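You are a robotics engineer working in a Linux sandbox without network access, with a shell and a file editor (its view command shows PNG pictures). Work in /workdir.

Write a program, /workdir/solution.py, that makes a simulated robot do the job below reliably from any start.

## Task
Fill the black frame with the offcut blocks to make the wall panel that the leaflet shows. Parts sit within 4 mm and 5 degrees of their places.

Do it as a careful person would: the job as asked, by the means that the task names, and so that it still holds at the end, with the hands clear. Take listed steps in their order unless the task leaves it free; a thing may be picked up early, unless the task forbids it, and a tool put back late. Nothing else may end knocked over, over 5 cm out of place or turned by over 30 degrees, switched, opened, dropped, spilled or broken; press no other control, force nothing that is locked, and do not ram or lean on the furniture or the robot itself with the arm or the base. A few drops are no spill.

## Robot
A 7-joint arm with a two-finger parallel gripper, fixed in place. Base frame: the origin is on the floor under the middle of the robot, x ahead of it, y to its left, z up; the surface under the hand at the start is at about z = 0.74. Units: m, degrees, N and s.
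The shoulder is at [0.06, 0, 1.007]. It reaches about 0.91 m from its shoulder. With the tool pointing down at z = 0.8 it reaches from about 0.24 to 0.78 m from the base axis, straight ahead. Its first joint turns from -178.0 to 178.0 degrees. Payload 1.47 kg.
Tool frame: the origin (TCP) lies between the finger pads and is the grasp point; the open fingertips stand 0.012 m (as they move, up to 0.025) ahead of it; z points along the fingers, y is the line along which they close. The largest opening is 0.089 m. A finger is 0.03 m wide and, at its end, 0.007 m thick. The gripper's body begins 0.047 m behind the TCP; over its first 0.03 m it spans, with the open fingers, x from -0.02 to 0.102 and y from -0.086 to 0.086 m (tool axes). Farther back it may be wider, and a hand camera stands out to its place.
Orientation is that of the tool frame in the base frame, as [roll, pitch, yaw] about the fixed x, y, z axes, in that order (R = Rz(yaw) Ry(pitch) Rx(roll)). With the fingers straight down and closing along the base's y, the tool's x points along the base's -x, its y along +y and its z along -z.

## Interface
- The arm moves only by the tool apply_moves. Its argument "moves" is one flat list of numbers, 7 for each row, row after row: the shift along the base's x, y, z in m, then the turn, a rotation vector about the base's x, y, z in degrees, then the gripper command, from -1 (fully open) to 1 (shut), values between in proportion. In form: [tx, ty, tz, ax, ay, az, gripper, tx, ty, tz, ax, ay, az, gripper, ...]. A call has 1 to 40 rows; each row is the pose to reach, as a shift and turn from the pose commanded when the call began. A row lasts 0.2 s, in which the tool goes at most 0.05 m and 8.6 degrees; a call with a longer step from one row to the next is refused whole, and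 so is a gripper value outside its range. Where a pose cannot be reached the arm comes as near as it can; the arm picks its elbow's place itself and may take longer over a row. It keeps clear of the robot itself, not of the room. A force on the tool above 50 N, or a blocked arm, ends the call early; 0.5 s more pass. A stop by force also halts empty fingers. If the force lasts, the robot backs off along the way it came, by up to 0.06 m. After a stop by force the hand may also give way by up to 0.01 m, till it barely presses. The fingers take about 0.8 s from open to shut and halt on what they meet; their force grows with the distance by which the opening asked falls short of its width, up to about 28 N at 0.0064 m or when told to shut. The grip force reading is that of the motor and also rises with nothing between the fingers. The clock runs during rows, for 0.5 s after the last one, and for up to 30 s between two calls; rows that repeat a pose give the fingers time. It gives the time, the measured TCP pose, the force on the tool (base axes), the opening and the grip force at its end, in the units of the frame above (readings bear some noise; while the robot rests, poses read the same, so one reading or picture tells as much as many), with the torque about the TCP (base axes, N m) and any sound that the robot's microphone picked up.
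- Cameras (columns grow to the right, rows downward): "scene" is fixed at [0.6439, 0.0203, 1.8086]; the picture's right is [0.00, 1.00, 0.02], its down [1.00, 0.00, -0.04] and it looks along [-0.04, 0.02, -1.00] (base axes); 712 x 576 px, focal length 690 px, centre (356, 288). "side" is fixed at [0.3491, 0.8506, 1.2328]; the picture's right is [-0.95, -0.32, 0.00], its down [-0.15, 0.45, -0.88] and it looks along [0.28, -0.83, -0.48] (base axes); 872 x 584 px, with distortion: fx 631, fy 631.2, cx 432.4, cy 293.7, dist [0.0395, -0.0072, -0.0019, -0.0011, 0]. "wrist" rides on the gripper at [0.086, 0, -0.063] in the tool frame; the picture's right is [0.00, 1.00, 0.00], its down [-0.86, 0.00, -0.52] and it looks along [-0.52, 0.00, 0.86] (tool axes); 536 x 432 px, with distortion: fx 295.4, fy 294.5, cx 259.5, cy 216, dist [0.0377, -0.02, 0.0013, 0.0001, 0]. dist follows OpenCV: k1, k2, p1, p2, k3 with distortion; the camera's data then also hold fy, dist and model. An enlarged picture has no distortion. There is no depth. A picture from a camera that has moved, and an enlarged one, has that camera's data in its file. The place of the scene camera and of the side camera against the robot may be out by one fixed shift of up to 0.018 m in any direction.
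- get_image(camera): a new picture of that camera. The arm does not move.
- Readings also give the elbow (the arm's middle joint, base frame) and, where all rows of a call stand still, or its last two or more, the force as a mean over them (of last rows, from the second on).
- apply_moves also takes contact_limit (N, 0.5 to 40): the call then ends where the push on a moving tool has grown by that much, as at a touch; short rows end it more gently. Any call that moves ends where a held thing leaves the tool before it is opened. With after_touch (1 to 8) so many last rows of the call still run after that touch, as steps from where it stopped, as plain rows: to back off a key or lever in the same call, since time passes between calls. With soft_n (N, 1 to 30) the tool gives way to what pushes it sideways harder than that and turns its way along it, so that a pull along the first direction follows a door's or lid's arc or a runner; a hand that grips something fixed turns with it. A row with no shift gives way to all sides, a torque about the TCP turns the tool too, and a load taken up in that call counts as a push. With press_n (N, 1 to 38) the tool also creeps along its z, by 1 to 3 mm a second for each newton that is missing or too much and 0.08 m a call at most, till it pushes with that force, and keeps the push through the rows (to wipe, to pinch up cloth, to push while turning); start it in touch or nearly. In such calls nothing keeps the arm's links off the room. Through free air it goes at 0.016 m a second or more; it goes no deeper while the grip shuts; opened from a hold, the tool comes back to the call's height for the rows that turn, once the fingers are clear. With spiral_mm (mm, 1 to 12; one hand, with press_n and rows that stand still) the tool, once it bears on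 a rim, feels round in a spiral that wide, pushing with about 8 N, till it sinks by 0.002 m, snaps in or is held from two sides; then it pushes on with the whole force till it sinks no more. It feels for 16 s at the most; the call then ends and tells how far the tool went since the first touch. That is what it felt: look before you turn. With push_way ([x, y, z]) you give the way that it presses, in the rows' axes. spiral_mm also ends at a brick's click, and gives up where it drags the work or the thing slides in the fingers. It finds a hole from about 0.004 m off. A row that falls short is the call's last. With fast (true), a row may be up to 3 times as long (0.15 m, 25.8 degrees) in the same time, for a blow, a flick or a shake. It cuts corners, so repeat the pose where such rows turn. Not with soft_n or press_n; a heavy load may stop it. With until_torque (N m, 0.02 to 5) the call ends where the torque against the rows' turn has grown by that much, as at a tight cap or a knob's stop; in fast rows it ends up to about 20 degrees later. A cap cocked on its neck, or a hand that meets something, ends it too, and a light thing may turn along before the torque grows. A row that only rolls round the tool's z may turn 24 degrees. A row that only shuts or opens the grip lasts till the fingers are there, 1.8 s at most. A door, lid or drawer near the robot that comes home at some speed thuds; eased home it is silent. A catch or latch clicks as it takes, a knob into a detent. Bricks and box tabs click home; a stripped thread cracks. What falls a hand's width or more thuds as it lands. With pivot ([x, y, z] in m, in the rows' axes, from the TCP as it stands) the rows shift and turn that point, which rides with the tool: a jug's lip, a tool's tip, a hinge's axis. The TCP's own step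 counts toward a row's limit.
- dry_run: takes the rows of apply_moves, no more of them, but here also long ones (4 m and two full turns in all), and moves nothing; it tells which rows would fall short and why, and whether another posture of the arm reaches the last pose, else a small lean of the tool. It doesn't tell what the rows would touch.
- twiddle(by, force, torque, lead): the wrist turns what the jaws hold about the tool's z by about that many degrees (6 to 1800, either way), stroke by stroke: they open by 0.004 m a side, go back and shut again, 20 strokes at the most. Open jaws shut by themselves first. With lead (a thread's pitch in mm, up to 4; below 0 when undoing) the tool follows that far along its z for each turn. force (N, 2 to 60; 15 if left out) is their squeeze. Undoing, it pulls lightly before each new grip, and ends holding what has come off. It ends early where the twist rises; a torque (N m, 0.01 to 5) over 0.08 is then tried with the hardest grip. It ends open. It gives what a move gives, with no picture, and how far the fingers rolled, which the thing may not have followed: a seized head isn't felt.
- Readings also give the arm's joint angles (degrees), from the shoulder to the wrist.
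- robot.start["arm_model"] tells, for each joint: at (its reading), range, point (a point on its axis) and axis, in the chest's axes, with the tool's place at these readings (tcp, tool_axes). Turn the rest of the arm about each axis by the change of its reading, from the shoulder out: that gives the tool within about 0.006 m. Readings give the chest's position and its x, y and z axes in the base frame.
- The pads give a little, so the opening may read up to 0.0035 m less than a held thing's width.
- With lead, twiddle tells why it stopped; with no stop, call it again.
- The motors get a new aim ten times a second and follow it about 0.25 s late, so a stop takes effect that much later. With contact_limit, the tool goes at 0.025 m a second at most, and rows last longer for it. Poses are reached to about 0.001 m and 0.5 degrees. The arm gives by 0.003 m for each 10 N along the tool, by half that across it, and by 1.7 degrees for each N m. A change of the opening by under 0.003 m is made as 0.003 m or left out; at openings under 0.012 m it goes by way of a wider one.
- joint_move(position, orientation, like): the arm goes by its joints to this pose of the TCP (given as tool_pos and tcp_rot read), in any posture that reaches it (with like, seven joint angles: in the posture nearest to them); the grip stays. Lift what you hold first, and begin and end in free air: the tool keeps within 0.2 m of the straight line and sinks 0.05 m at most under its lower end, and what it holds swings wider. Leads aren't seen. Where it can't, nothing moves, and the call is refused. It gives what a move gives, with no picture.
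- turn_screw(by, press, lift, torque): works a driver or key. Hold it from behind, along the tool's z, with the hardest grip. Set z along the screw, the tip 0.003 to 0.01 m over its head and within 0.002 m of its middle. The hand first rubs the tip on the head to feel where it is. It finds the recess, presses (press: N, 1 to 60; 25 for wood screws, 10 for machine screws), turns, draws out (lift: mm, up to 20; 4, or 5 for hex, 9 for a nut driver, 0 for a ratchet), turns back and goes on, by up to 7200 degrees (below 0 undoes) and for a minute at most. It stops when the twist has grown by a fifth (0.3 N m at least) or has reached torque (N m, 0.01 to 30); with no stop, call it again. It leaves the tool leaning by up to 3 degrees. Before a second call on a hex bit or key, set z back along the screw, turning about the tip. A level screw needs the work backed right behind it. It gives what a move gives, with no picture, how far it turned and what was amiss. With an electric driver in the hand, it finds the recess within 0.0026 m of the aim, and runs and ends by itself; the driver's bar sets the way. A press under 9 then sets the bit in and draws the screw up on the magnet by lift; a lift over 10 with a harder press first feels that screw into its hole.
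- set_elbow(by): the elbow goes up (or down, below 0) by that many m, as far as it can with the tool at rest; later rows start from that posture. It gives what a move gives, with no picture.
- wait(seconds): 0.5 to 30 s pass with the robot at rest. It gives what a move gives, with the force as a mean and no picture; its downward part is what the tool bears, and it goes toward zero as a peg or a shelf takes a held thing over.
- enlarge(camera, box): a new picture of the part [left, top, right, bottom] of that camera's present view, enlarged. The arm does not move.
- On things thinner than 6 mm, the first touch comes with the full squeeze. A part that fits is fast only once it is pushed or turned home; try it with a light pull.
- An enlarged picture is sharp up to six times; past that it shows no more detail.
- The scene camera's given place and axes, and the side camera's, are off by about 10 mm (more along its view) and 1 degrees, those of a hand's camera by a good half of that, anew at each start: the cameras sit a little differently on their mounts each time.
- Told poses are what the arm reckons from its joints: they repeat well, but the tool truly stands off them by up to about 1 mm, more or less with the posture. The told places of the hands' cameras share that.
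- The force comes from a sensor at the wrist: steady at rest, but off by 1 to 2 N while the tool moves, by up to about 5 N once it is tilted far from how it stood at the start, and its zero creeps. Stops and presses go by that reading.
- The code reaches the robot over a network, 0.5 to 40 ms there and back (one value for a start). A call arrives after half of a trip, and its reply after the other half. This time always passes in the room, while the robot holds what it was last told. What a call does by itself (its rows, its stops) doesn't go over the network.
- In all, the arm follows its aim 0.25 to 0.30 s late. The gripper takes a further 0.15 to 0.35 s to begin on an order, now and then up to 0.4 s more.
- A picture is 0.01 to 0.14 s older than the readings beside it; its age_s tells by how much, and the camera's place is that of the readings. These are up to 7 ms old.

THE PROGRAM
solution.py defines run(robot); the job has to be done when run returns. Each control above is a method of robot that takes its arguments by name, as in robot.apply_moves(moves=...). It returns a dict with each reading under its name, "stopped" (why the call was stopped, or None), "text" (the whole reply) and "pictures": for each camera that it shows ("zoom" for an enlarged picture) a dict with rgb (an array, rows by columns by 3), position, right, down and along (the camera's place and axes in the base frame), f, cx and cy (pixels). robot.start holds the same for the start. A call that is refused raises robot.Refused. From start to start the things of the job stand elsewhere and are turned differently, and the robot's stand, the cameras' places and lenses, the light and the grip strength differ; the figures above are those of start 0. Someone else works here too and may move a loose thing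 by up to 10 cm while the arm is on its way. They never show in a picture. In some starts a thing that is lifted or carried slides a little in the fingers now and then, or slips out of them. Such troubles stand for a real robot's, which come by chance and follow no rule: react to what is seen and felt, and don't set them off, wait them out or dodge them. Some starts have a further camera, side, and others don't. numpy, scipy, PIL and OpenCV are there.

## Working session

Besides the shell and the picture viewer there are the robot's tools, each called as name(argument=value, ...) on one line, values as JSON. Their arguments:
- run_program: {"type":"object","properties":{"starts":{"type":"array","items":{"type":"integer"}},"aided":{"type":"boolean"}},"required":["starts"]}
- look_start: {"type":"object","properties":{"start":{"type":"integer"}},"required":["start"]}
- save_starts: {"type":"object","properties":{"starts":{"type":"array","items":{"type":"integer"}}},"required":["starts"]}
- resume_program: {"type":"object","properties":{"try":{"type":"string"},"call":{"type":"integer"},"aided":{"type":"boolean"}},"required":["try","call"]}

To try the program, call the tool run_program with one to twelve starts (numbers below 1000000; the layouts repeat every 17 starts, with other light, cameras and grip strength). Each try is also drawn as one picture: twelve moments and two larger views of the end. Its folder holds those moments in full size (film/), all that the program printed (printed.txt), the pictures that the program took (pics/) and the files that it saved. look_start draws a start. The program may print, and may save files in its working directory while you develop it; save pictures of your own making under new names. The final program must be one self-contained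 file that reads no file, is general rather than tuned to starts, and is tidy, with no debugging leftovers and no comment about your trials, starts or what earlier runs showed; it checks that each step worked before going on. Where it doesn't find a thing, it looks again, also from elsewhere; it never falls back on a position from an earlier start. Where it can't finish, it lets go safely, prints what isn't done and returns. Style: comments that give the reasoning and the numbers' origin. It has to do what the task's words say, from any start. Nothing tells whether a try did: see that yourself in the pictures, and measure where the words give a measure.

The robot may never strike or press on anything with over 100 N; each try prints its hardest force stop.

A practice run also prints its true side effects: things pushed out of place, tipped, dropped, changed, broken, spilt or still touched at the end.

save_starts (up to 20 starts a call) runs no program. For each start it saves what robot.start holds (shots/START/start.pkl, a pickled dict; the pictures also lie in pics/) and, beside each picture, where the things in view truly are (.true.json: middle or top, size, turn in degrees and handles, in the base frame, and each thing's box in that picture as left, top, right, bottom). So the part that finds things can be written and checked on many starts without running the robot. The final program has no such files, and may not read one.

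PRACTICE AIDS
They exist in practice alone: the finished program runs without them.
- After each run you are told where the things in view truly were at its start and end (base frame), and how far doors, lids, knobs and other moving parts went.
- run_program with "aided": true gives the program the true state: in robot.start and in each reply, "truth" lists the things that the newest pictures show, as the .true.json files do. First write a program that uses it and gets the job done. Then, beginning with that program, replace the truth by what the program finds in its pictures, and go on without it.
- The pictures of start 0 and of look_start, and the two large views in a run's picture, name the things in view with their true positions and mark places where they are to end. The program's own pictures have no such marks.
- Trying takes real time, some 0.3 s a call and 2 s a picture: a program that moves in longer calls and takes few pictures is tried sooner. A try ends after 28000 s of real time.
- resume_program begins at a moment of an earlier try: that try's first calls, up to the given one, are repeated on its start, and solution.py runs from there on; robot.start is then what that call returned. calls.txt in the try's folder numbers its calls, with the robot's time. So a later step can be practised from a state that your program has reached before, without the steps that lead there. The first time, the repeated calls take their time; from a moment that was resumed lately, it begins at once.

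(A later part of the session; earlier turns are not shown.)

```bash
cd /workdir && cat parts/30_view* parts/40_frame*
```

```text
# ------------------------------------------------------------------ pictures and edges

# Tones are brightness, red against green and yellow against blue, of the logarithms of the colours:
# so contrasts are the same in sun and shade.  Hue changes only where one material ends, while
# brightness also changes at shadows and grain, so hue counts for more.
TONES = np.array([[0.15, 0.15, 0.15], [1, -1, 0], [0.5, 0.5, -1]], np.float32).T
FIXED = 1e-6   # the spread of an unknown that is not to change
INNER = 0.15   # the weight of an edge that lies inside a block's outline
MOUNT_SPREAD = (0.008, 0.008, 0.012, 0.01, 0.01, 0.01)   # m and rad, as the robot's description says


def unclipped(light):
    """The tones of a colour, with the brightness given back that the camera takes from highlights.

    Its response flattens from about 200 on: sunlit maple reads 255 where it should read 350.
    """
    level = light.mean()
    return np.log(light * (1 + max(level - 200, 0) ** 2 / 40 / level)) @ TONES


def edge_field(tones):
    """An image's edges, faint or strong alike, as complex numbers with twice the angle of their normal."""
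    slope = (cv2.Sobel(tones, cv2.CV_32F, 1, 0) + 1j * cv2.Sobel(tones, cv2.CV_32F, 0, 1)) / 8
    field = (slope ** 2).sum(axis=2)
    return field / (np.abs(field) + 0.02 ** 2)   # 0.02 a pixel is clear of the grain


def four_sides(sides):
    """The score of a rectangle from those of its sides; the weakest counts most."""
    return 0.6 * np.min(sides, axis=0) + 0.1 * np.sum(sides, axis=0)


class Mount:
    """How the hand camera truly sits, against its told place."""

    def __init__(self):
        self.error, self.T = np.zeros(6), np.eye(4)

    def correct(self, step):
        self.error = self.error + step
        self.T = nudged(np.eye(4), self.error)


def camera_pose(picture):
    axes = np.column_stack([picture["right"], picture["down"], picture["along"]])
    return pose(picture["position"], Rotation.from_matrix(axes).as_matrix())


class Camera:
    """The hand camera.  The fixed cameras are too far off, and too badly placed, for this work."""

    def __init__(self, robot, arm):
        picture = robot.start["pictures"]["wrist"]
        self.robot, self.arm, self.mount = robot, arm, Mount()
        self.size = np.array(picture["rgb"].shape[1::-1])
        self.on_tool = np.linalg.inv(arm.T) @ camera_pose(picture)

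    def take(self, held=None, low=0, high=np.inf):
        """A view, or its part between two corners.  Enlarged pictures come free of distortion."""
        box = [int(x) for corner in (low, high) for x in np.clip(corner, 0, self.size)]
        picture = self.robot.enlarge(camera="wrist", box=box)["pictures"]["zoom"]
        return View(picture, self.mount, self.arm.T, self.arm.width, held)

    def aimed(self, eye, target):
        """The tool pose that looks from the eye at the target, which then stands clear above the fingers."""
        along = unit(np.subtract(target, eye))
        right = unit(np.cross(UP, along))
        axes = np.column_stack([right, np.cross(along, right), along]) @ turn((-np.radians(6), 0, 0))
        return pose(eye, axes) @ np.linalg.inv(self.on_tool)


class View:
    """One picture of the hand camera, free of distortion, with the place it was taken from."""

    def __init__(self, picture, mount, tool, opening, held=None):
        self.rgb, self.mount, self.tool = picture["rgb"], mount, tool
        self.told, self.f = camera_pose(picture), picture["f"]
        self.middle = np.array([picture["cx"], picture["cy"]]) - 0.5   # OpenCV counts from a pixel's middle
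        self.fingers = [box.carried_by(tool) for box in finger_boxes(opening)]
        self.held = [] if held is None else [held.carried_by(tool)]
        self.light = self.rgb.astype(np.float32) + 12   # the offset keeps the grain of dark parts small
        self.tones = np.log(self.light) @ TONES
        self.free = self.clear()

    @property
    def camera(self):
        return self.told @ self.mount.T

    @property
    def eye(self):
        return self.camera[:3, 3]

    def project(self, points):
        local = to_local(self.camera, points)
        return (local[..., :2] / np.maximum(local[..., 2:], 1e-3) * self.f + self.middle).astype(np.float32)

    def sees(self, point):
        column, row = self.project(point)
        return 0 <= row < self.free.shape[0] and 0 <= column < self.free.shape[1] and self.free[int(row), int(column)] > 0

    def sample(self, image, points):
        """Values of an image of this view at points in space; zero outside it."""
        pixels = self.project(points)
        flat = pixels.reshape(-1, 2)
        flat = np.pad(flat, ((0, -len(flat) % 1024 or 1024), (0, 0))).reshape(-1, 1024, 2)   # remap wants an image
        values = cv2.remap(image, flat, None, cv2.INTER_LINEAR).reshape((-1,) + image.shape[2:])
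        return values[:pixels.size // 2].reshape(pixels.shape[:-1] + image.shape[2:])

    def clear(self, also=()):
        """Image that is 1 where neither the fingers nor the given boxes are in the way."""
        mask = np.zeros(self.rgb.shape[:2], np.float32)
        mask[3:-3, 3:-3] = 1
        for box in self.fingers + list(also):
            corners = Box(box.T, box.size + 0.006).corners()
            if to_local(self.camera, corners)[:, 2].min() > 0:
                cv2.fillConvexPoly(mask, cv2.convexHull(self.project(corners).clip(-3e4, 3e4).astype(np.int32)), 0)
        return mask


class Ground:
    """A level grid over a part of the table, to lay the views over each other as seen from above."""

    def __init__(self, low, high, step):
        self.low, self.step = np.array(low[:2], float), step
        self.x, self.y = np.meshgrid(*(np.arange(a, b, step) for a, b in zip(low[:2], high[:2])))

    def points(self, z):
        return np.dstack([self.x, self.y, np.full_like(self.x, z)])

    def layers(self, views, z, known=()):
        """For each view its tones on the level z, and where it shows them clear of known things."""
        points = self.points(z)
        for view in views:
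            seen = view.sample(view.clear([*view.held, *known]), points) > 0.99
            if seen.any():
                pixel = (view.eye[2] - z) / view.f
                yield view.sample(cv2.GaussianBlur(view.tones, (0, 0), 0.5 * self.step / pixel), points), seen

    def edges(self, views, z, known=()):
        """Edges that lie on the level z.  Others fall on a different spot in each view, and fade in the mean."""
        total, count = np.zeros(self.x.shape, np.complex64), np.zeros(self.x.shape, np.float32)
        for tones, seen in self.layers(views, z, known):
            seen = ndimage.binary_erosion(seen, iterations=2)
            total += seen * edge_field(tones)
            count += seen
        return total / (count + 0.3)

    def rectangles(self, field, sizes, least, turns=45):
        """Where rectangles of these sizes have edges on all four sides: (score, size, xy, yaw)."""
        rows, columns = field.shape
        side = int(np.hypot(rows, columns)) + 2
        best = np.zeros((len(sizes), rows, columns), np.float32)
        yaws = np.zeros_like(best)
        for yaw in np.arange(turns) * np.pi / turns:
            to_turned = cv2.getRotationMatrix2D((columns / 2, rows / 2), np.degrees(yaw), 1)
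            to_turned[:, 2] += (side - columns) / 2, (side - rows) / 2
            ends = cv2.warpAffine((field * np.exp(-2j * yaw)).real.astype(np.float32), to_turned, (side, side))
            for k, size in enumerate(sizes):
                length, width = np.array(size) / self.step
                along = cv2.blur(-ends, (int(length * 0.45) * 2 + 1, 1))
                across = cv2.blur(ends, (1, int(width * 0.4) * 2 + 1))
                sides = [np.roll(along, s * round(width / 2), 0) for s in (-1, 1)]
                sides += [np.roll(across, s * round(length / 2), 1) for s in (-1, 1)]
                score = cv2.warpAffine(four_sides(sides), to_turned, (columns, rows),
                                       flags=cv2.INTER_LINEAR | cv2.WARP_INVERSE_MAP)
                yaws[k][score > best[k]] = yaw
                best[k] = np.maximum(best[k], score)
        peaks = (best > least) & (best == ndimage.maximum_filter(best, (1, 9, 9)))
        found = [(best[k, i, j], sizes[k], self.low + np.array([j, i]) * self.step, yaws[k, i, j])
                 for k, i, j in np.argwhere(peaks)]
        return sorted(found, key=lambda item: -item[0])


def box_edges(box, eye, bevel, spacing=0.008):
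    """Sample points on the edges of a bevelled box that can be seen from the eye.

    Gives points, directions and weights in the base frame.  The outline weighs most; of the edges
    inside it, each of the bevel's two borders may or may not show, depending on the light.
    """
    half, seen_from = box.size / 2, to_local(box.T, eye)
    points, ways, weights = [], [], []
    for k in range(3):
        i, j = (k + 1) % 3, (k + 2) % 3
        count = max(1, int((box.size[k] - 0.005) / spacing))
        spots = (np.arange(count) - (count - 1) / 2) * (box.size[k] - 0.005) / count
        for si, sj in itertools.product((-1, 1), repeat=2):
            over_i, over_j = si * seen_from[i] - half[i], sj * seen_from[j] - half[j]
            slope_shows = over_i + over_j + bevel > 0
            for face_shows, inset in ((over_i > 0, (0, bevel)), (over_j > 0, (bevel, 0))):
                if face_shows or slope_shows:
                    p = np.zeros((count, 3))
                    p[:, k], p[:, i], p[:, j] = spots, si * (half[i] - inset[0]), sj * (half[j] - inset[1])
                    points.append(p)
                    ways.append(np.tile(box.T[:3, k], (count, 1)))
                    weights.append(np.full(count, 1.0 if face_shows != slope_shows else INNER))
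    return to_world(box.T, np.vstack(points)), np.vstack(ways), np.concatenate(weights)


def rectangle(T, half, spacing):
    """Sample points round a rectangle in a pose's xy plane, with the directions along it and out of it."""
    points, ways, outward = [], [], []
    for axis, side in itertools.product((0, 1), (-1, 1)):
        way, out, count = T[:3, 1 - axis], side * T[:3, axis], int(2 * half[1 - axis] / spacing)
        spots = ((np.arange(count) + 0.5) / count * 2 - 1) * (half[1 - axis] - 0.002)
        points += list(T[:3, 3] + out * half[axis] + way * spots[:, None])
        ways += [way] * count
        outward += [out] * count
    return np.array(points), np.array(ways), np.array(outward)


class Edges:
    """Where the picture shows the expected edges: how far each lies off, along its normal, in m."""

    def __init__(self, view, box, samples, reach, others=(), outward=None):
        """With outward, an edge counts only as far as the tones change in one of those ways on leaving the box."""
        eye, (points, ways, weights) = view.eye, samples
        keep = view.sample(view.free, points) > 0.99
        for other in others:
            if keep.any() and other.may_hide(eye, box):
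                keep &= ~other.hides(eye, points, 0.001)
        self.view, self.points, ways, self.prior = view, points[keep], ways[keep], weights[keep]
        normals = unit(np.cross(self.points - eye, ways))
        self.normals = normals * np.sign(np.sum(normals * (self.points - box.centre), axis=1))[:, None]
        pixel = np.linalg.norm(self.points - eye, axis=1) / view.f
        self.noise = np.hypot(0.0002, 0.4 * pixel)   # 0.2 mm for the told pose and the model's shape
        self.offset = self.strength = np.zeros(len(self.points))
        if not keep.any():
            return
        span = max(1.3 * reach, 3 * np.median(pixel))
        across = np.linspace(-span, span, 41)
        strips = (self.points[:, None, None] + self.normals[:, None, None] * across[:, None, None]
                  + ways[:, None, None] * np.linspace(-0.003, 0.003, 7)[:, None])
        pixels = view.project(strips).clip(0, np.array(view.rgb.shape[1::-1], np.float32) - 1)
        profiles = cv2.remap(view.light, pixels.reshape(len(pixels), -1, 2), None, cv2.INTER_LINEAR)
        profiles = profiles.reshape(len(pixels), 41, 7, 3).mean(axis=2)
        # Divided, not logged: a logarithm would draw a blurred edge toward its darker side.
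        profiles = profiles / profiles.mean(axis=1, keepdims=True) @ TONES
        blur = max(1.5, 0.8 * np.median(pixel) / (span / 20))
        slope = ndimage.gaussian_filter1d(profiles, blur, axis=1, order=1, mode="nearest")
        slope = np.linalg.norm(slope, axis=2) if outward is None else np.inner(slope, outward).max(axis=2, initial=0)
        slope *= 2.5 * np.hypot(blur, np.median(pixel) / (span / 20))   # now about the height of the step
        before, at, after = slope[:, :-2], slope[:, 1:-1], slope[:, 2:]
        merit = np.sqrt(at) * ((at >= before) & (at > after)) * np.exp(-0.5 * (across[1:-1] / reach) ** 2)
        pick = np.arange(len(merit)), merit.argmax(axis=1)
        before, at, after = before[pick], at[pick], after[pick]
        between = 0.5 * (before - after) / np.minimum(before - 2 * at + after, -1e-9)
        self.offset = across[1:-1][pick[1]] + between.clip(-0.5, 0.5) * span / 20
        self.strength = (merit[pick] > 0) * at ** 2 / (at ** 2 + 0.05 ** 2)   # a step of 0.05 is a faint edge

    def by_motion(self, T):
        """How each edge shifts when a thing at T moves along and about its own axes."""
        normals = self.normals @ T[:3, :3]
        return np.hstack([normals, np.cross(to_local(T, self.points), normals)])

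    def hits(self, tolerance):
        """How well each expected edge is borne out, from 0 to 1."""
        return self.strength * np.exp(-0.5 * (self.offset / np.hypot(tolerance, self.noise)) ** 2)


def robust_step(edges, jacobians, reach, spread, now):
    """The change of the unknowns that lays most edges on their places.

    The unknowns stand at 'now' and are expected within 'spread' of zero.  Edges that
    disagree with the rest (shadows, neighbours, grain) lose their weight round by round.
    """
    J = np.vstack(jacobians)
    offset, noise = (np.concatenate([getattr(e, name) for e in edges]) for name in ("offset", "noise"))
    noise = np.hypot(noise, reach / 4)
    base = np.concatenate([e.prior * e.strength for e in edges]) / noise ** 2 / 4   # neighbours err alike
    stiffness = 1 / np.asarray(spread, float) ** 2
    weight = base
    for _ in range(6):
        information = J.T @ (J * weight[:, None]) + np.diag(stiffness)
        step = np.linalg.solve(information, J.T @ (weight * offset) - stiffness * now)
        weight = base / (1 + ((offset - J @ step) / noise) ** 2) ** 2
    return step, np.sqrt(np.diag(np.linalg.inv(information)))


def agreement(edges, tolerance):
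    """The share of the expected edges that the pictures show; low as well where few are in sight."""
    return sum(e.prior @ e.hits(tolerance) for e in edges) / max(sum(e.prior.sum() for e in edges), 10)


def fit(views, things, spreads, reaches, others=(), calibrate=False):
    """Lay things on their edges in the views, looking less far for the edges round by round.

    Each thing has seven unknowns: three shifts, three turns and one measure of its size; its
    spread tells how far each may be off.  With calibrate, the camera's mount is found along with
    them.  Gives the things, and how sure each of their unknowns is.
    """
    mount, count = views[0].mount, len(things)
    spread = np.concatenate([*spreads, MOUNT_SPREAD if calibrate else [FIXED] * 6])
    total = np.r_[np.zeros(7 * count), mount.error * calibrate]
    for reach in reaches:
        edges, jacobians = [], []
        for k, thing in enumerate(things):
            for e in thing.edges(views, reach, [*others, *things[:k], *things[k + 1:]]):
                J = np.zeros((len(e.points), len(total)))
                J[:, 7 * k:7 * k + 7] = np.c_[e.by_motion(thing.T), thing.by_size(e)]
                J[:, -6:] = -e.by_motion(e.view.camera)
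                edges.append(e)
                jacobians.append(J)
        step, doubt = robust_step(edges, jacobians, reach, spread, total)
        total += step
        things = [thing.changed(step[7 * k:7 * k + 7]) for k, thing in enumerate(things)]
        mount.correct(step[-6:] * calibrate)
    return things, doubt[:-6].reshape(count, 7)


# ------------------------------------------------------------------ the frame

TO_GREEN = np.array([0.1, -1.0, -0.2])   # how the tones change from the black frame to the green mat
TO_WOOD = np.array([0.1, 0.2, 0.7])      # and to the table, where the frame overhangs the mat
TO_WHITE = np.array([1.0, 0.0, 0.0])
BARE = np.array([0.55, 0.16, 0.06])      # the frame's floor against the mat, as Scene.colour measures it


def row_middle(row):
    return ((ROW_COUNT - 1) / 2 - row) * PITCH


class Frame(Box):
    """The black frame, without its hanger.  Its size is its outline as the pictures show it."""

    LYING = (0.02, 0.02, FIXED, FIXED, FIXED, 0.1, FIXED)
    NUDGED = (0.001, 0.002, 0.001, FIXED, FIXED, 0.01, FIXED)   # the arm's told pose is good to 1 mm
    SHADED = LYING[:6] + (0.001,)   # the shade at its foot may make it look a little larger

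    def edges(self, views, reach, others):
        return self.outline(views, reach, others) + self.feet(views, reach, others)

    def outline(self, views, reach, others):
        """The outer edges, which show from afar.  A wide search for wood would catch the blocks nearby."""
        found, beyond = [], [TO_GREEN, TO_WOOD] if reach < 0.0045 else [TO_GREEN]
        for view in views:
            points, ways, weights = box_edges(self, view.eye, 0.0005, 0.010)
            keep = (weights == 1) & (np.abs(to_local(self.T, points)[:, 0]) > 0.025)   # clear of the hanger
            samples = points[keep], ways[keep], weights[keep]
            found.append(Edges(view, self, samples, reach, [*others, *view.held], beyond))
        return found

    def feet(self, views, reach, others):
        """Where the dark faces of ribs and rim meet the lighter floor, which shows only from close by."""
        found, floor = [], FRAME_SIZE[2] / 2 - DEPTH
        for view, row in itertools.product([v for v in views if v.eye[2] < TABLE + 0.23], range(ROW_COUNT)):
            channel = Box(nudged(self.T, (0, row_middle(row), floor, 0, 0, 0)), (INSIDE[0], CHANNEL, 0))
            points, ways, outward = rectangle(channel.T, channel.size / 2 - 0.0005, 0.012)   # the shade reaches 0.5 mm out
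            keep = np.sum(outward * (points - view.eye), axis=1) > 0.03   # enough of the face shows
            for other in near(channel, others):
                keep &= other.distance(points) > 0.002
            samples = points[keep], ways[keep], np.ones(keep.sum())
            found.append(Edges(view, channel, samples, reach, [*others, *view.held], [-TO_WHITE]))
        return found

    def by_size(self, edges):
        outer = np.any(np.abs(to_local(self.T, edges.points)[:, :2]) > INSIDE / 2 + 0.005, axis=1)
        return np.abs(edges.normals @ self.T[:3, :2]).sum(axis=1) * outer

    def changed(self, step):
        return Frame(nudged(self.T, step[:6]), self.size + np.array([2, 2, 0]) * step[6])


def search_frame(views, low, high, others=()):
    """The frame within an area, either way round, or None."""
    ground = Ground(low, high, 0.004)
    field = ground.edges(views, TABLE + MAT + FRAME_SIZE[2] * 0.75)
    best, least = None, 0.06
    for score, _, xy, yaw in ground.rectangles(field, [FRAME_SIZE[:2]], 0.1, turns=120)[:6]:
        frame = Frame(level_pose((*xy, TABLE + MAT + FRAME_SIZE[2] / 2), yaw), FRAME_SIZE)
        (frame,), _ = fit(views, [frame], [Frame.LYING], (0.010, 0.007, 0.005, 0.003), others)
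        edges = frame.outline(views, 0.008, others)
        score *= agreement(edges, 0.006)   # lenient: the mount may be unknown yet
        note("candidate", score, frame)
        if score > least:
            best, least = frame, score
    return best


def hanger_side(views, frame):
    """Above zero where the brass hanger is on the frame's +y side, below zero on its -y side."""
    spots = np.array([(x, 0.111 + y, -0.006) for x in (-0.010, -0.007, 0.007, 0.010) for y in (0.006, 0.009, 0.012)])
    yellow = []
    for side in (1, -1):
        values = []
        for view in views:
            tab, beside = (to_world(frame.T, (spots + (dx, 0, 0)) * (1, side, 1)) for dx in (0, 0.04))
            if view.sample(view.clear(view.held), np.vstack([tab, beside])).min() > 0.99:
                values.append(np.median(view.sample(view.tones, tab) - view.sample(view.tones, beside), axis=0)[1:].sum())
        yellow.append(np.median(values) if values else 0.0)
    return yellow[0] - yellow[1]


def find_mat(views, frame):
    """The mat: the smallest rectangle round the green area that the frame lies on."""
    ground = Ground(frame.centre - 0.6, frame.centre + 0.6, 0.004)
    layers = np.ma.array([np.ma.array(tones @ TO_GREEN, mask=~seen) for tones, seen in ground.layers(views, TABLE + MAT)])
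    green = np.ma.median(layers, axis=0).filled(-1)
    away = frame.distance(ground.points(frame.centre[2]))
    black, round_it = np.median(green[away < 0]), np.percentile(green[(away > 0) & (away < 0.05)], 75)
    mask = green > black + 0.45 * (round_it - black)
    labels = ndimage.label(mask | (away < 0.02))[0]
    mask = ndimage.binary_opening(mask & (labels == labels[away < 0][0]), iterations=2)
    xy, size, angle = cv2.minAreaRect(np.c_[ground.x[mask], ground.y[mask]].astype(np.float32))
    return Box(level_pose((*xy, TABLE + MAT / 2), np.radians(angle)), (*np.add(size, ground.step), MAT))
```

```bash
cd /workdir && cat parts/42_leaflet* parts/45_blocks*
```

```text
# ------------------------------------------------------------------ the leaflet

# Measured on the leaflet, from the middle of its drawing, x to the right and y up.
DRAWING = np.array([0.362, 0.258])            # outside of the black border
DRAWN_UNIT, DRAWN_PITCH = 0.0284, 0.0486
BOARD = box_between((-0.195, -0.145, -0.25), (0.237, 0.170, 0.006))   # 6 mm to spare, and its stand behind
WORD_END = 0.219                              # in the margin, THIN ends at 0.215 and THICK at 0.223


class Piece:
    """One block of the leaflet: its place, and the real block that is to fill it."""

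    def __init__(self, row, first, units, thin, colour):
        self.row, self.first, self.thin, self.colour = row, first, thin, colour
        self.length, self.block, self.was_laid = units * UNIT, None, False
        self.size = self.length, WIDTH, THIN if thin else THICK
        self.x = (first + units / 2 - ROW_UNITS / 2) * UNIT      # in the frame's axes
        self.y = row_middle(row)

    def __str__(self):
        kind, start = "thin" if self.thin else "thick", self.first * UNIT
        return f"the {kind} {self.length * 1000:.0f} mm block of row {self.row + 1}, {start * 1000:.0f} mm from the left"


def dark_quadrilaterals(view):
    """Outlines that may be the drawing's black border, clockwise, the largest first."""
    bright = cv2.GaussianBlur(view.rgb.max(axis=2).astype(np.float32), (0, 0), 0.7)
    found = []
    for share in (0.35, 0.5, 0.65):
        dark = (bright < share * ndimage.maximum_filter(bright, 15)).astype(np.uint8)
        for contour in cv2.findContours(dark, cv2.RETR_LIST, cv2.CHAIN_APPROX_NONE)[0]:
            area = cv2.contourArea(contour)
            if area > 0.02 * dark.size:
                corners = cv2.approxPolyDP(cv2.convexHull(contour), 0.1 * np.sqrt(area), True)
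                if len(corners) == 4 and abs(cv2.contourArea(corners) / area - 1) < 0.1:
                    found.append(corners[:, 0].astype(np.float32))
    return sorted(found, key=cv2.contourArea, reverse=True)


def fit_drawing(view, T):
    """Lay the drawing on the outside of its border: its pose, and the share of the border that shows."""
    for reach in (0.008, 0.005, 0.003, 0.002, 0.002):
        points, ways, _ = rectangle(T, DRAWING / 2, 0.012)
        edges = Edges(view, Box(T, (*DRAWING, 0)), (points, ways, np.ones(len(points))), reach, outward=[TO_WHITE])
        T = nudged(T, robust_step([edges], [edges.by_motion(T)], reach, [0.05] * 3 + [0.2] * 3, 0)[0])
    return T, edges.hits(0.001).sum() / len(points)


def find_drawing(view):
    """The pose of the drawing, upright and on a board that stands on the table, or None."""
    lens = np.array([[view.f, 0, view.middle[0]], [0, view.f, view.middle[1]], [0, 0, 1]])
    model = np.array([(-1, 1, 0), (1, 1, 0), (1, -1, 0), (-1, -1, 0)]) * (*DRAWING, 0) / 2
    for corners in dark_quadrilaterals(view):
        solved = [cv2.solvePnP(model, np.roll(corners, k, axis=0), lens, None)[1:] for k in range(4)]
        T = max((view.camera @ pose(t.ravel(), turn(r.ravel())) for r, t in solved), key=lambda T: T[2, 1])
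        T, share = fit_drawing(view, T)
        if share > 0.7 and abs(to_world(T, (0, -DRAWING[1] / 2, 0))[2] - TABLE) < 0.035:
            return T
    return None


def read_drawing(view, T):
    """The pieces that the drawing shows, or none where it does not read as whole rows of blocks."""
    def tones(x, y):
        points = to_world(T, np.dstack(np.meshgrid(x, y, 0)))
        return view.sample(view.tones, points) if view.sample(view.free, points).min() > 0.99 else None

    pieces = []
    for row in range(ROW_COUNT):
        y = ((ROW_COUNT - 1) / 2 - row) * DRAWN_PITCH
        # Along the row at 20 samples a unit, above and below the printed length.
        x = (np.arange(20 * ROW_UNITS + 1) / 20 - ROW_UNITS / 2) * DRAWN_UNIT
        strip = tones(x, y + np.array([-17, -15, -13, -11, 11, 13, 15, 17]) / 1000)
        x = np.arange(0.187, 0.228, 0.0005)
        word = tones(x, y + np.linspace(-0.004, 0.004, 9))
        if strip is None or word is None:
            return []
        ink = word[..., 0].mean(axis=0)
        ink = (ink.max() - ink) / max(np.ptp(ink), 1e-6)
        thin = x[ink > 0.4].max() < WORD_END if (ink > 0.4).any() else True
        strip = strip.mean(axis=0)
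        change = np.linalg.norm(strip[3:] - strip[:-3], axis=1)
        joints = [k for k in range(1, ROW_UNITS) if change[20 * k - 5:20 * k + 3].max() > 0.12]
        for first, last in zip([0] + joints, joints + [ROW_UNITS]):
            colour = 0.85 * np.median(strip[20 * first + 5:20 * last - 4], axis=0)   # the print is bolder than the wood
            pieces.append(Piece(row, first, last - first, thin, colour))
    return pieces if all(np.isclose(piece.length, LENGTHS).any() for piece in pieces) else []


# ------------------------------------------------------------------ the blocks

COARSE = (0.005, 0.004, 0.003, 0.002, 0.0015, 0.001)   # how far the rounds of a fit look for edges


class Block(Box):
    """A wooden block: x along its length, z up through its thickness."""

    FLAT = (0.01, 0.01, FIXED, FIXED, FIXED, 0.15, 0.001)     # it lies on a known level
    LOOSE = (0.01, 0.01, 0.006, 0.2, 0.2, 0.15, 0.0007)
    TOLERANCE = 0.0008                                        # of an edge that counts as seen
    SPACING = 0.008                                           # of the samples along its edges

    @property
    def thin(self):
        return self.size[2] < (THIN + THICK) / 2

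    @property
    def flat(self):
        return tilt_of(self.T) < 0.002

    def proper(self):
        """The block in its own axes, however it lies."""
        return self

    def edges(self, views, reach, others):
        return [Edges(view, self, box_edges(self, view.eye, BEVEL, self.SPACING), reach, [*others, *view.held])
                for view in showing(views, self) or views[:1]]

    def by_size(self, edges):
        return edges.normals @ self.T[:3, 2] * (to_local(self.T, edges.points)[:, 2] > 0)

    def changed(self, step):
        """Its underside stays put when its thickness changes."""
        nominal = THIN if self.thin else THICK
        growth = np.clip(self.size[2] + step[6], nominal - 0.001, nominal + 0.001) - self.size[2]
        return type(self)(nudged(self.T, step[:6] + (0, 0, growth / 2, 0, 0, 0)), self.size + UP * growth)

    def rating(self, views, others):
        """How well the views bear the block out, from 0 to 1; its worst side counts for much."""
        edges = self.edges(views, 2 * self.TOLERANCE, others)
        local = np.vstack([to_local(self.T, e.points) for e in edges]) / self.size * 2
        prior, hits = (np.concatenate(x) for x in zip(*((e.prior, e.hits(self.TOLERANCE)) for e in edges)))
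        sides = [sign * local[:, axis] > 0.9 for axis in (0, 1) for sign in (-1, 1)]
        shares = [(prior[side] @ hits[side] + 0.3) / (prior[side].sum() + 0.6) for side in sides]
        return (0.6 * np.mean(shares) + 0.4 * min(shares)) * min(1.0, prior.sum() / 10)

    def refit(self, views, others, reaches=COARSE):
        """The block laid on the views, and its rating."""
        (block,), _ = fit(views, [self], [self.FLAT if self.flat else self.LOOSE], reaches, others)
        return block, block.rating(views, others)


class OnSide(Block):
    """A block that has fallen onto a long side: here y runs through its thickness, and z up across its width."""

    def proper(self):
        return Block(nudged(self.T, (0, 0, 0, np.pi / 2, 0, 0)), self.size[[0, 2, 1]])

    def changed(self, step):
        return OnSide(nudged(self.T, step[:6]), self.size)


class Held(Block):
    """A block in the fingers.  They hide most of its sides, so its ends are sampled more closely."""

    SPACING = 0.004


def between_pads(block):
    """A block in the tool's axes as the closing pads leave it: centred, and square to them."""
    across = block.T[:3, np.abs(block.T[1, :3]).argmax()]
    square = turn(np.cross(across * np.sign(across[1]), (0, 1, 0)))
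    return Held(pose(block.centre * (1, 0, 1), square @ block.T[:3, :3]), block.size)


class Seated(Block):
    """A block in its channel.  Ribs and neighbours hide its sides, so only its top face counts."""

    FLAT = (0.003, 0.0007, FIXED, FIXED, FIXED, 0.01, 0.0003)
    TOLERANCE = 0.001

    def edges(self, views, reach, others):
        """The lower border of the top's bevel: there the wood ends, seen from above."""
        points, ways, _ = rectangle(nudged(self.T, (0, 0, self.size[2] / 2 - BEVEL, 0, 0, 0)), self.size / 2, 0.008)
        weights, at_end = np.ones(len(points)), np.abs(ways @ self.T[:3, 1]) > 0.5
        for other in near(self, others):   # a joint shows three lines, and is easily misread
            weights[at_end & (other.distance(points) < 0.004)] = 0.3
        others = [Box(other.T, other.size - 0.005) for other in others]   # so that they do not hide the joints
        return [Edges(view, self, (points, ways, weights), reach, [*others, *view.held])
                for view in showing(views, self) or views[:1]]


def lying(xy, yaw, level, length, thickness, kind=Block):
    return kind(level_pose((*xy, level + thickness / 2), yaw), (length, WIDTH, thickness))


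def showing(views, box):
    """The nearest views that have the middle of a box in sight; far and grazing ones add little."""
    return sorted((view for view in views if view.sees(box.centre)), key=lambda v: math.dist(v.eye, box.centre))[:6]


def near(box, others, within=0.0):
    return [other for other in others if math.dist(other.centre, box.centre) < other.radius + box.radius + within]


def top_of(box):
    return box.corners()[:, 2].max()


def lies_on(block, thing):
    """Whether a block would sink into a thing if it were lowered; mere neighbours do not count."""
    lowered = Box(shifted(block.T, -UP * 0.005), block.size - (0.006, 0.006, 0))
    return block is not thing and lowered.gap(thing) < 0


def top_faces(views, area, tops, least, known=(), below=np.inf):
    """Spots that look like the top face of a further block, the best first: (xy, yaw, height, length).

    Known blocks are blanked out, since their edges would mislead, unless they end so far below the level.
    """
    ground, spots = Ground(*area, 0.002), []
    sizes = [(length - BEVEL, WIDTH - BEVEL) for length in LENGTHS]
    for top in tops:
        field = ground.edges(views, top, [block for block in known if top_of(block) > top - below])
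        spots += [(score, xy, yaw, top, size[0] + BEVEL) for score, size, xy, yaw in ground.rectangles(field, sizes, least)]
    return [spot[1:] for spot in sorted(spots, key=lambda spot: -spot[0])]


def likeliest(views, poses, size):
    """Of many poses of a block, those whose top face has most edges round it in the views, the best first."""
    faces, ways, _ = rectangle(pose(UP * size[2] / 2), size / 2, 0.008)
    sides = [np.isclose(faces[:, axis], sign * size[axis] / 2) for axis in (0, 1) for sign in (-1, 1)]
    points, ahead = (np.einsum("nij,pj->npi", poses[:, :3, :3], p) + poses[:, None, :3, 3]
                     for p in (faces, faces + ways / 1000))
    total, count = 0.0, 0.3
    for view in views:
        field, free = edge_field(cv2.GaussianBlur(view.tones, (0, 0), 1.2)), view.sample(view.free, points)
        way = (view.project(ahead) - view.project(points)) @ (1, 1j)
        found = view.sample(np.dstack([field.real, field.imag]), points) @ (1, 1j)
        total, count = total - free * (found * np.exp(-2j * np.angle(way))).real, count + free
    return poses[np.argsort(-four_sides([(total / count)[:, side].mean(axis=1) for side in sides]))]


class Scene:
    """The things that blocks lie on or beside."""

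    def __init__(self, mat, frame, board):
        self.table = box_between((0.1, -1, TABLE - 0.1), (1.2, 1, TABLE))
        self.mat, self.frame, self.board = mat, frame, board

    @property
    def floor(self):
        """The frame without its rim and ribs."""
        return Box(nudged(self.frame.T, (0, 0, -DEPTH / 2, 0, 0, 0)), FRAME_SIZE - UP * DEPTH)

    @property
    def area(self):
        """The low and high corner of the mat with the strip of table round it."""
        corners = self.mat.corners()
        return corners.min(axis=0) - 0.13, corners.max(axis=0) + 0.13

    def clearance(self, block, others):
        """How far a block is from what could bear it; below zero where it would be sunk into something."""
        least = min(block.gap(thing) for thing in [self.table, self.mat, self.floor, self.board] + others)
        return least if least < 0 else max(0, min(least, block.gap(self.frame)))

    def in_channel(self, block):
        """Whether a block is over the floor of a channel; one that is 2.5 mm to the side would ride on a rib."""
        T = np.linalg.inv(self.frame.T) @ block.T
        return (abs(wrap(T[1, 3], PITCH)) < 0.0025 and abs(wrap(yaw_of(T), np.pi)) < np.radians(4)
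                and np.all(np.abs(T[:2, 3]) + block.size[:2] / 2 < INSIDE / 2 + 0.004))

    def settled(self, block, others):
        """A block that seems to lean, laid flat where its middle is borne and nothing could prop it up."""
        for thing in () if block.flat else (self.table, self.mat, self.floor):
            flat = type(block)(level_pose((*block.centre[:2], top_of(thing) + block.size[2] / 2), yaw_of(block.T)), block.size)
            borne = np.all(np.abs(to_local(thing.T, flat.centre)[:2]) < thing.size[:2] / 2 - 0.006)
            free = self.in_channel(flat) if flat.gap(self.frame) < 0 else True
            if borne and free and abs(flat.centre[2] - block.centre[2]) < 0.008 and self.clearance(flat, others) > -0.0015:
                return flat
        return block

    def flat_guesses(self, xy, yaw, top, length, others):
        """Ways for a block to lie flat with its top face at a spot."""
        for thickness, thing in itertools.product((THIN, THICK), [self.table, self.mat, self.floor, self.frame] + others):
            level = top_of(thing)
            if abs(level + thickness - top) < 0.008 and thing.distance((*xy, level)) < 0.004:
                block = lying(xy, yaw, level, length, thickness)
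                if self.clearance(block, others) > -0.003:
                    yield block

    def resting_poses(self, xy, size, others):
        """All poses, on a coarse grid, in which a block would rest near a spot, however it leans."""
        ground = Ground(xy - 0.1, xy + 0.1, 0.002)
        levels = np.arange(TABLE, TABLE + 0.08, 0.002)
        heights = np.full(ground.x.shape, TABLE)
        for thing, z in itertools.product([self.mat, self.frame] + others, levels):
            heights[(thing.distance(ground.points(z - 0.001)) < 0) & (heights < z)] = z
        leans = [np.eye(3)] + [turn(np.radians(angle) * np.array([np.cos(way), np.sin(way), 0]))
                               for angle in (7, 14, 21, 30, 40) for way in np.arange(12) * np.pi / 6]
        yaws = np.arange(0, np.pi, 0.01 / size[0])   # the ends move 5 mm from one to the next
        turned = np.array([pose(rotation=lean @ turn(UP * yaw)) for lean in leans for yaw in yaws])
        under = np.array(list(itertools.product(np.linspace(-0.5, 0.5, 9), np.linspace(-0.5, 0.5, 5), [-0.5]))) * size
        under = np.einsum("nij,pj->npi", turned[:, :3, :3], under)
        found = []
        for shift in itertools.product(np.arange(-4, 5) * 0.004, repeat=2):
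            cells = ((under[..., :2] + xy + shift - ground.low) / ground.step).round().astype(int)
            lift = heights[cells[..., 1], cells[..., 0]] - under[..., 2]
            # It rests where the points that touch lie all round its middle, within the grid's error.
            touch = lift > lift.max(axis=1, keepdims=True) - 0.05 * size[0]
            rests = np.all([(touch & (under @ way > -0.004)).any(axis=1) for way in CORNERS[::2] * (0.7, 0.7, 0)], axis=0)
            poses = turned[rests]
            poses[:, :2, 3], poses[:, 2, 3] = xy + shift, lift[rests].max(axis=1)
            found.append(poses)
        return np.concatenate(found)

    def free_guesses(self, views, xy, sizes, others):
        """For each size and way up, the few most likely ways, each unlike the others, to rest near a spot."""
        views = showing(views, Box(pose((*xy, TABLE + THICK)), sizes[0]))[:4]
        for size, (kind, order) in itertools.product(sorted(set(sizes)), ((Block, [0, 1, 2]), (OnSide, [0, 2, 1]))):
            size = np.array(size)[order]
            poses = likeliest(views, self.resting_poses(xy, size, others), size)
            guesses = [kind(T, size) for T in poses[poses[:, 2, 2] > 0.999][:1]]   # the best flat one in any case
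            for block in (kind(T, size) for T in poses[:200]):
                if len(guesses) < 4 and all(other.distance(block.corners()).max() > 0.004 for other in guesses):
                    guesses.append(block)
            yield from guesses

    def best_fit(self, views, guesses, others):
        """The guess that fits the views best and rests on something, with its rating."""
        fits = []
        for guess in guesses:
            block, rating = guess.refit(views, others)
            flat = self.settled(block, others)
            # A leaning block has more freedom and must do better, the more so if nothing seems to prop it up.
            fits.append((block, rating - 0.04 * (not block.flat) - 0.12 * (flat is not block)))
            if flat is not block:
                fits.append(flat.refit(views, others, COARSE[3:]))
        fits = [(block, rating - 0.04 * isinstance(block, OnSide))   # which is much the rarer way to lie
                for block, rating in fits if abs(self.clearance(block, others)) < 0.004]
        return max(fits, key=lambda pair: pair[1], default=(None, 0.0))

    def search(self, views, known, wanted):
        """Further blocks of the wanted sizes.

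        First those that plainly lie flat; then, at greater cost, those that lean beside the known
        ones; and last those that have dropped askew on top of them.
        """
        tops = TABLE + THIN + 0.013 * np.arange(6 if known else 3)
        found, unsure, wanted, tried = [], [], list(wanted), []

        def accept(block):
            size = next((size for size in wanted if np.allclose(size, block.proper().size, atol=0.005)), None)
            if size and is_clear([block], known + found, -0.003):
                wanted.remove(size)
                found.append(block)

        for tries, below, least, sure in ((0, 0.008, 0.3, 0.7), (20, np.inf, 0.1, 0.6), (40, 0.008, 0.1, 0.6)):
            for xy, yaw, top, length in top_faces(views, self.area, tops, least, known + found, below) if wanted else ():
                core = lying(xy, yaw, top - 0.008, length, 0.004)
                others = near(core, known + found, 0.08)
                empty = is_clear([core], others + [self.board, self.floor], -0.003)
                if not (wanted and empty and len(showing(views, core)) > 1):
                    continue
                if not tries:
                    guesses = self.flat_guesses(xy, yaw, top, length, others)
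                elif len(tried) < tries and all(math.dist(xy, other) > 0.015 for other in tried):
                    guesses = self.free_guesses(views, xy, wanted, others)
                    tried.append(xy)
                else:
                    continue
                block, rating = self.best_fit(views, guesses, others)
                note("spot", len(tried), xy, rating) if tries else None
                # A grey block in the shade may rate little over 0.4; so may the joints of laid rows, seen as one on top.
                if rating > sure:
                    accept(block)
                elif rating > 0.5 or (rating > 0.4 and block.centre[2] < TABLE + MAT + THICK):
                    unsure.append((block, rating))
        for block, _ in sorted(unsure, key=lambda pair: -pair[1]):
            accept(block)
        return found

    def colour(self, views, block, blocks):
        """The tones of a block's top face against those of the nearest bare mat, which shares its light."""
        grid = np.array(list(itertools.product(np.linspace(-0.4, 0.4, 7), np.linspace(-0.35, 0.35, 5), [0.5])))
        face = to_world(block.T, grid * block.size)
        bare = Ground(block.centre - 0.2, block.centre + 0.2, 0.008).points(TABLE + MAT).reshape(-1, 3)
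        bare = bare[np.all(np.abs(to_local(self.mat.T, bare)[:, :2]) < self.mat.size[:2] / 2 - 0.008, axis=1)]
        things = near(block, blocks, 0.2) + [self.frame]
        bare = bare[np.min([thing.distance(bare) for thing in things], axis=0) > 0.014]
        bare = bare[np.argsort(block.distance(bare))[:60]]
        found = []
        for view in showing(views, block):
            top, mat = (points[view.sample(view.free, points) > 0.99] for points in (face, bare))
            if len(top) > 10 and len(mat) > 10:
                top, mat = (unclipped(np.median(view.sample(view.light, points), axis=0)) for points in (top, mat))
                found.append(top - mat * (0.7, 1, 1))   # the mat's brightness is unsure, for the blocks' shadows
        if not found:
            return np.full(3, np.nan)
        # Sheen adds white in some views, so the hue is taken from the two that show it deepest.
        deepest = sorted(found, key=lambda tones: -tones[1:].sum())[:2]
        return np.r_[np.median(found, axis=0)[0], np.mean(deepest, axis=0)[1:]]
```

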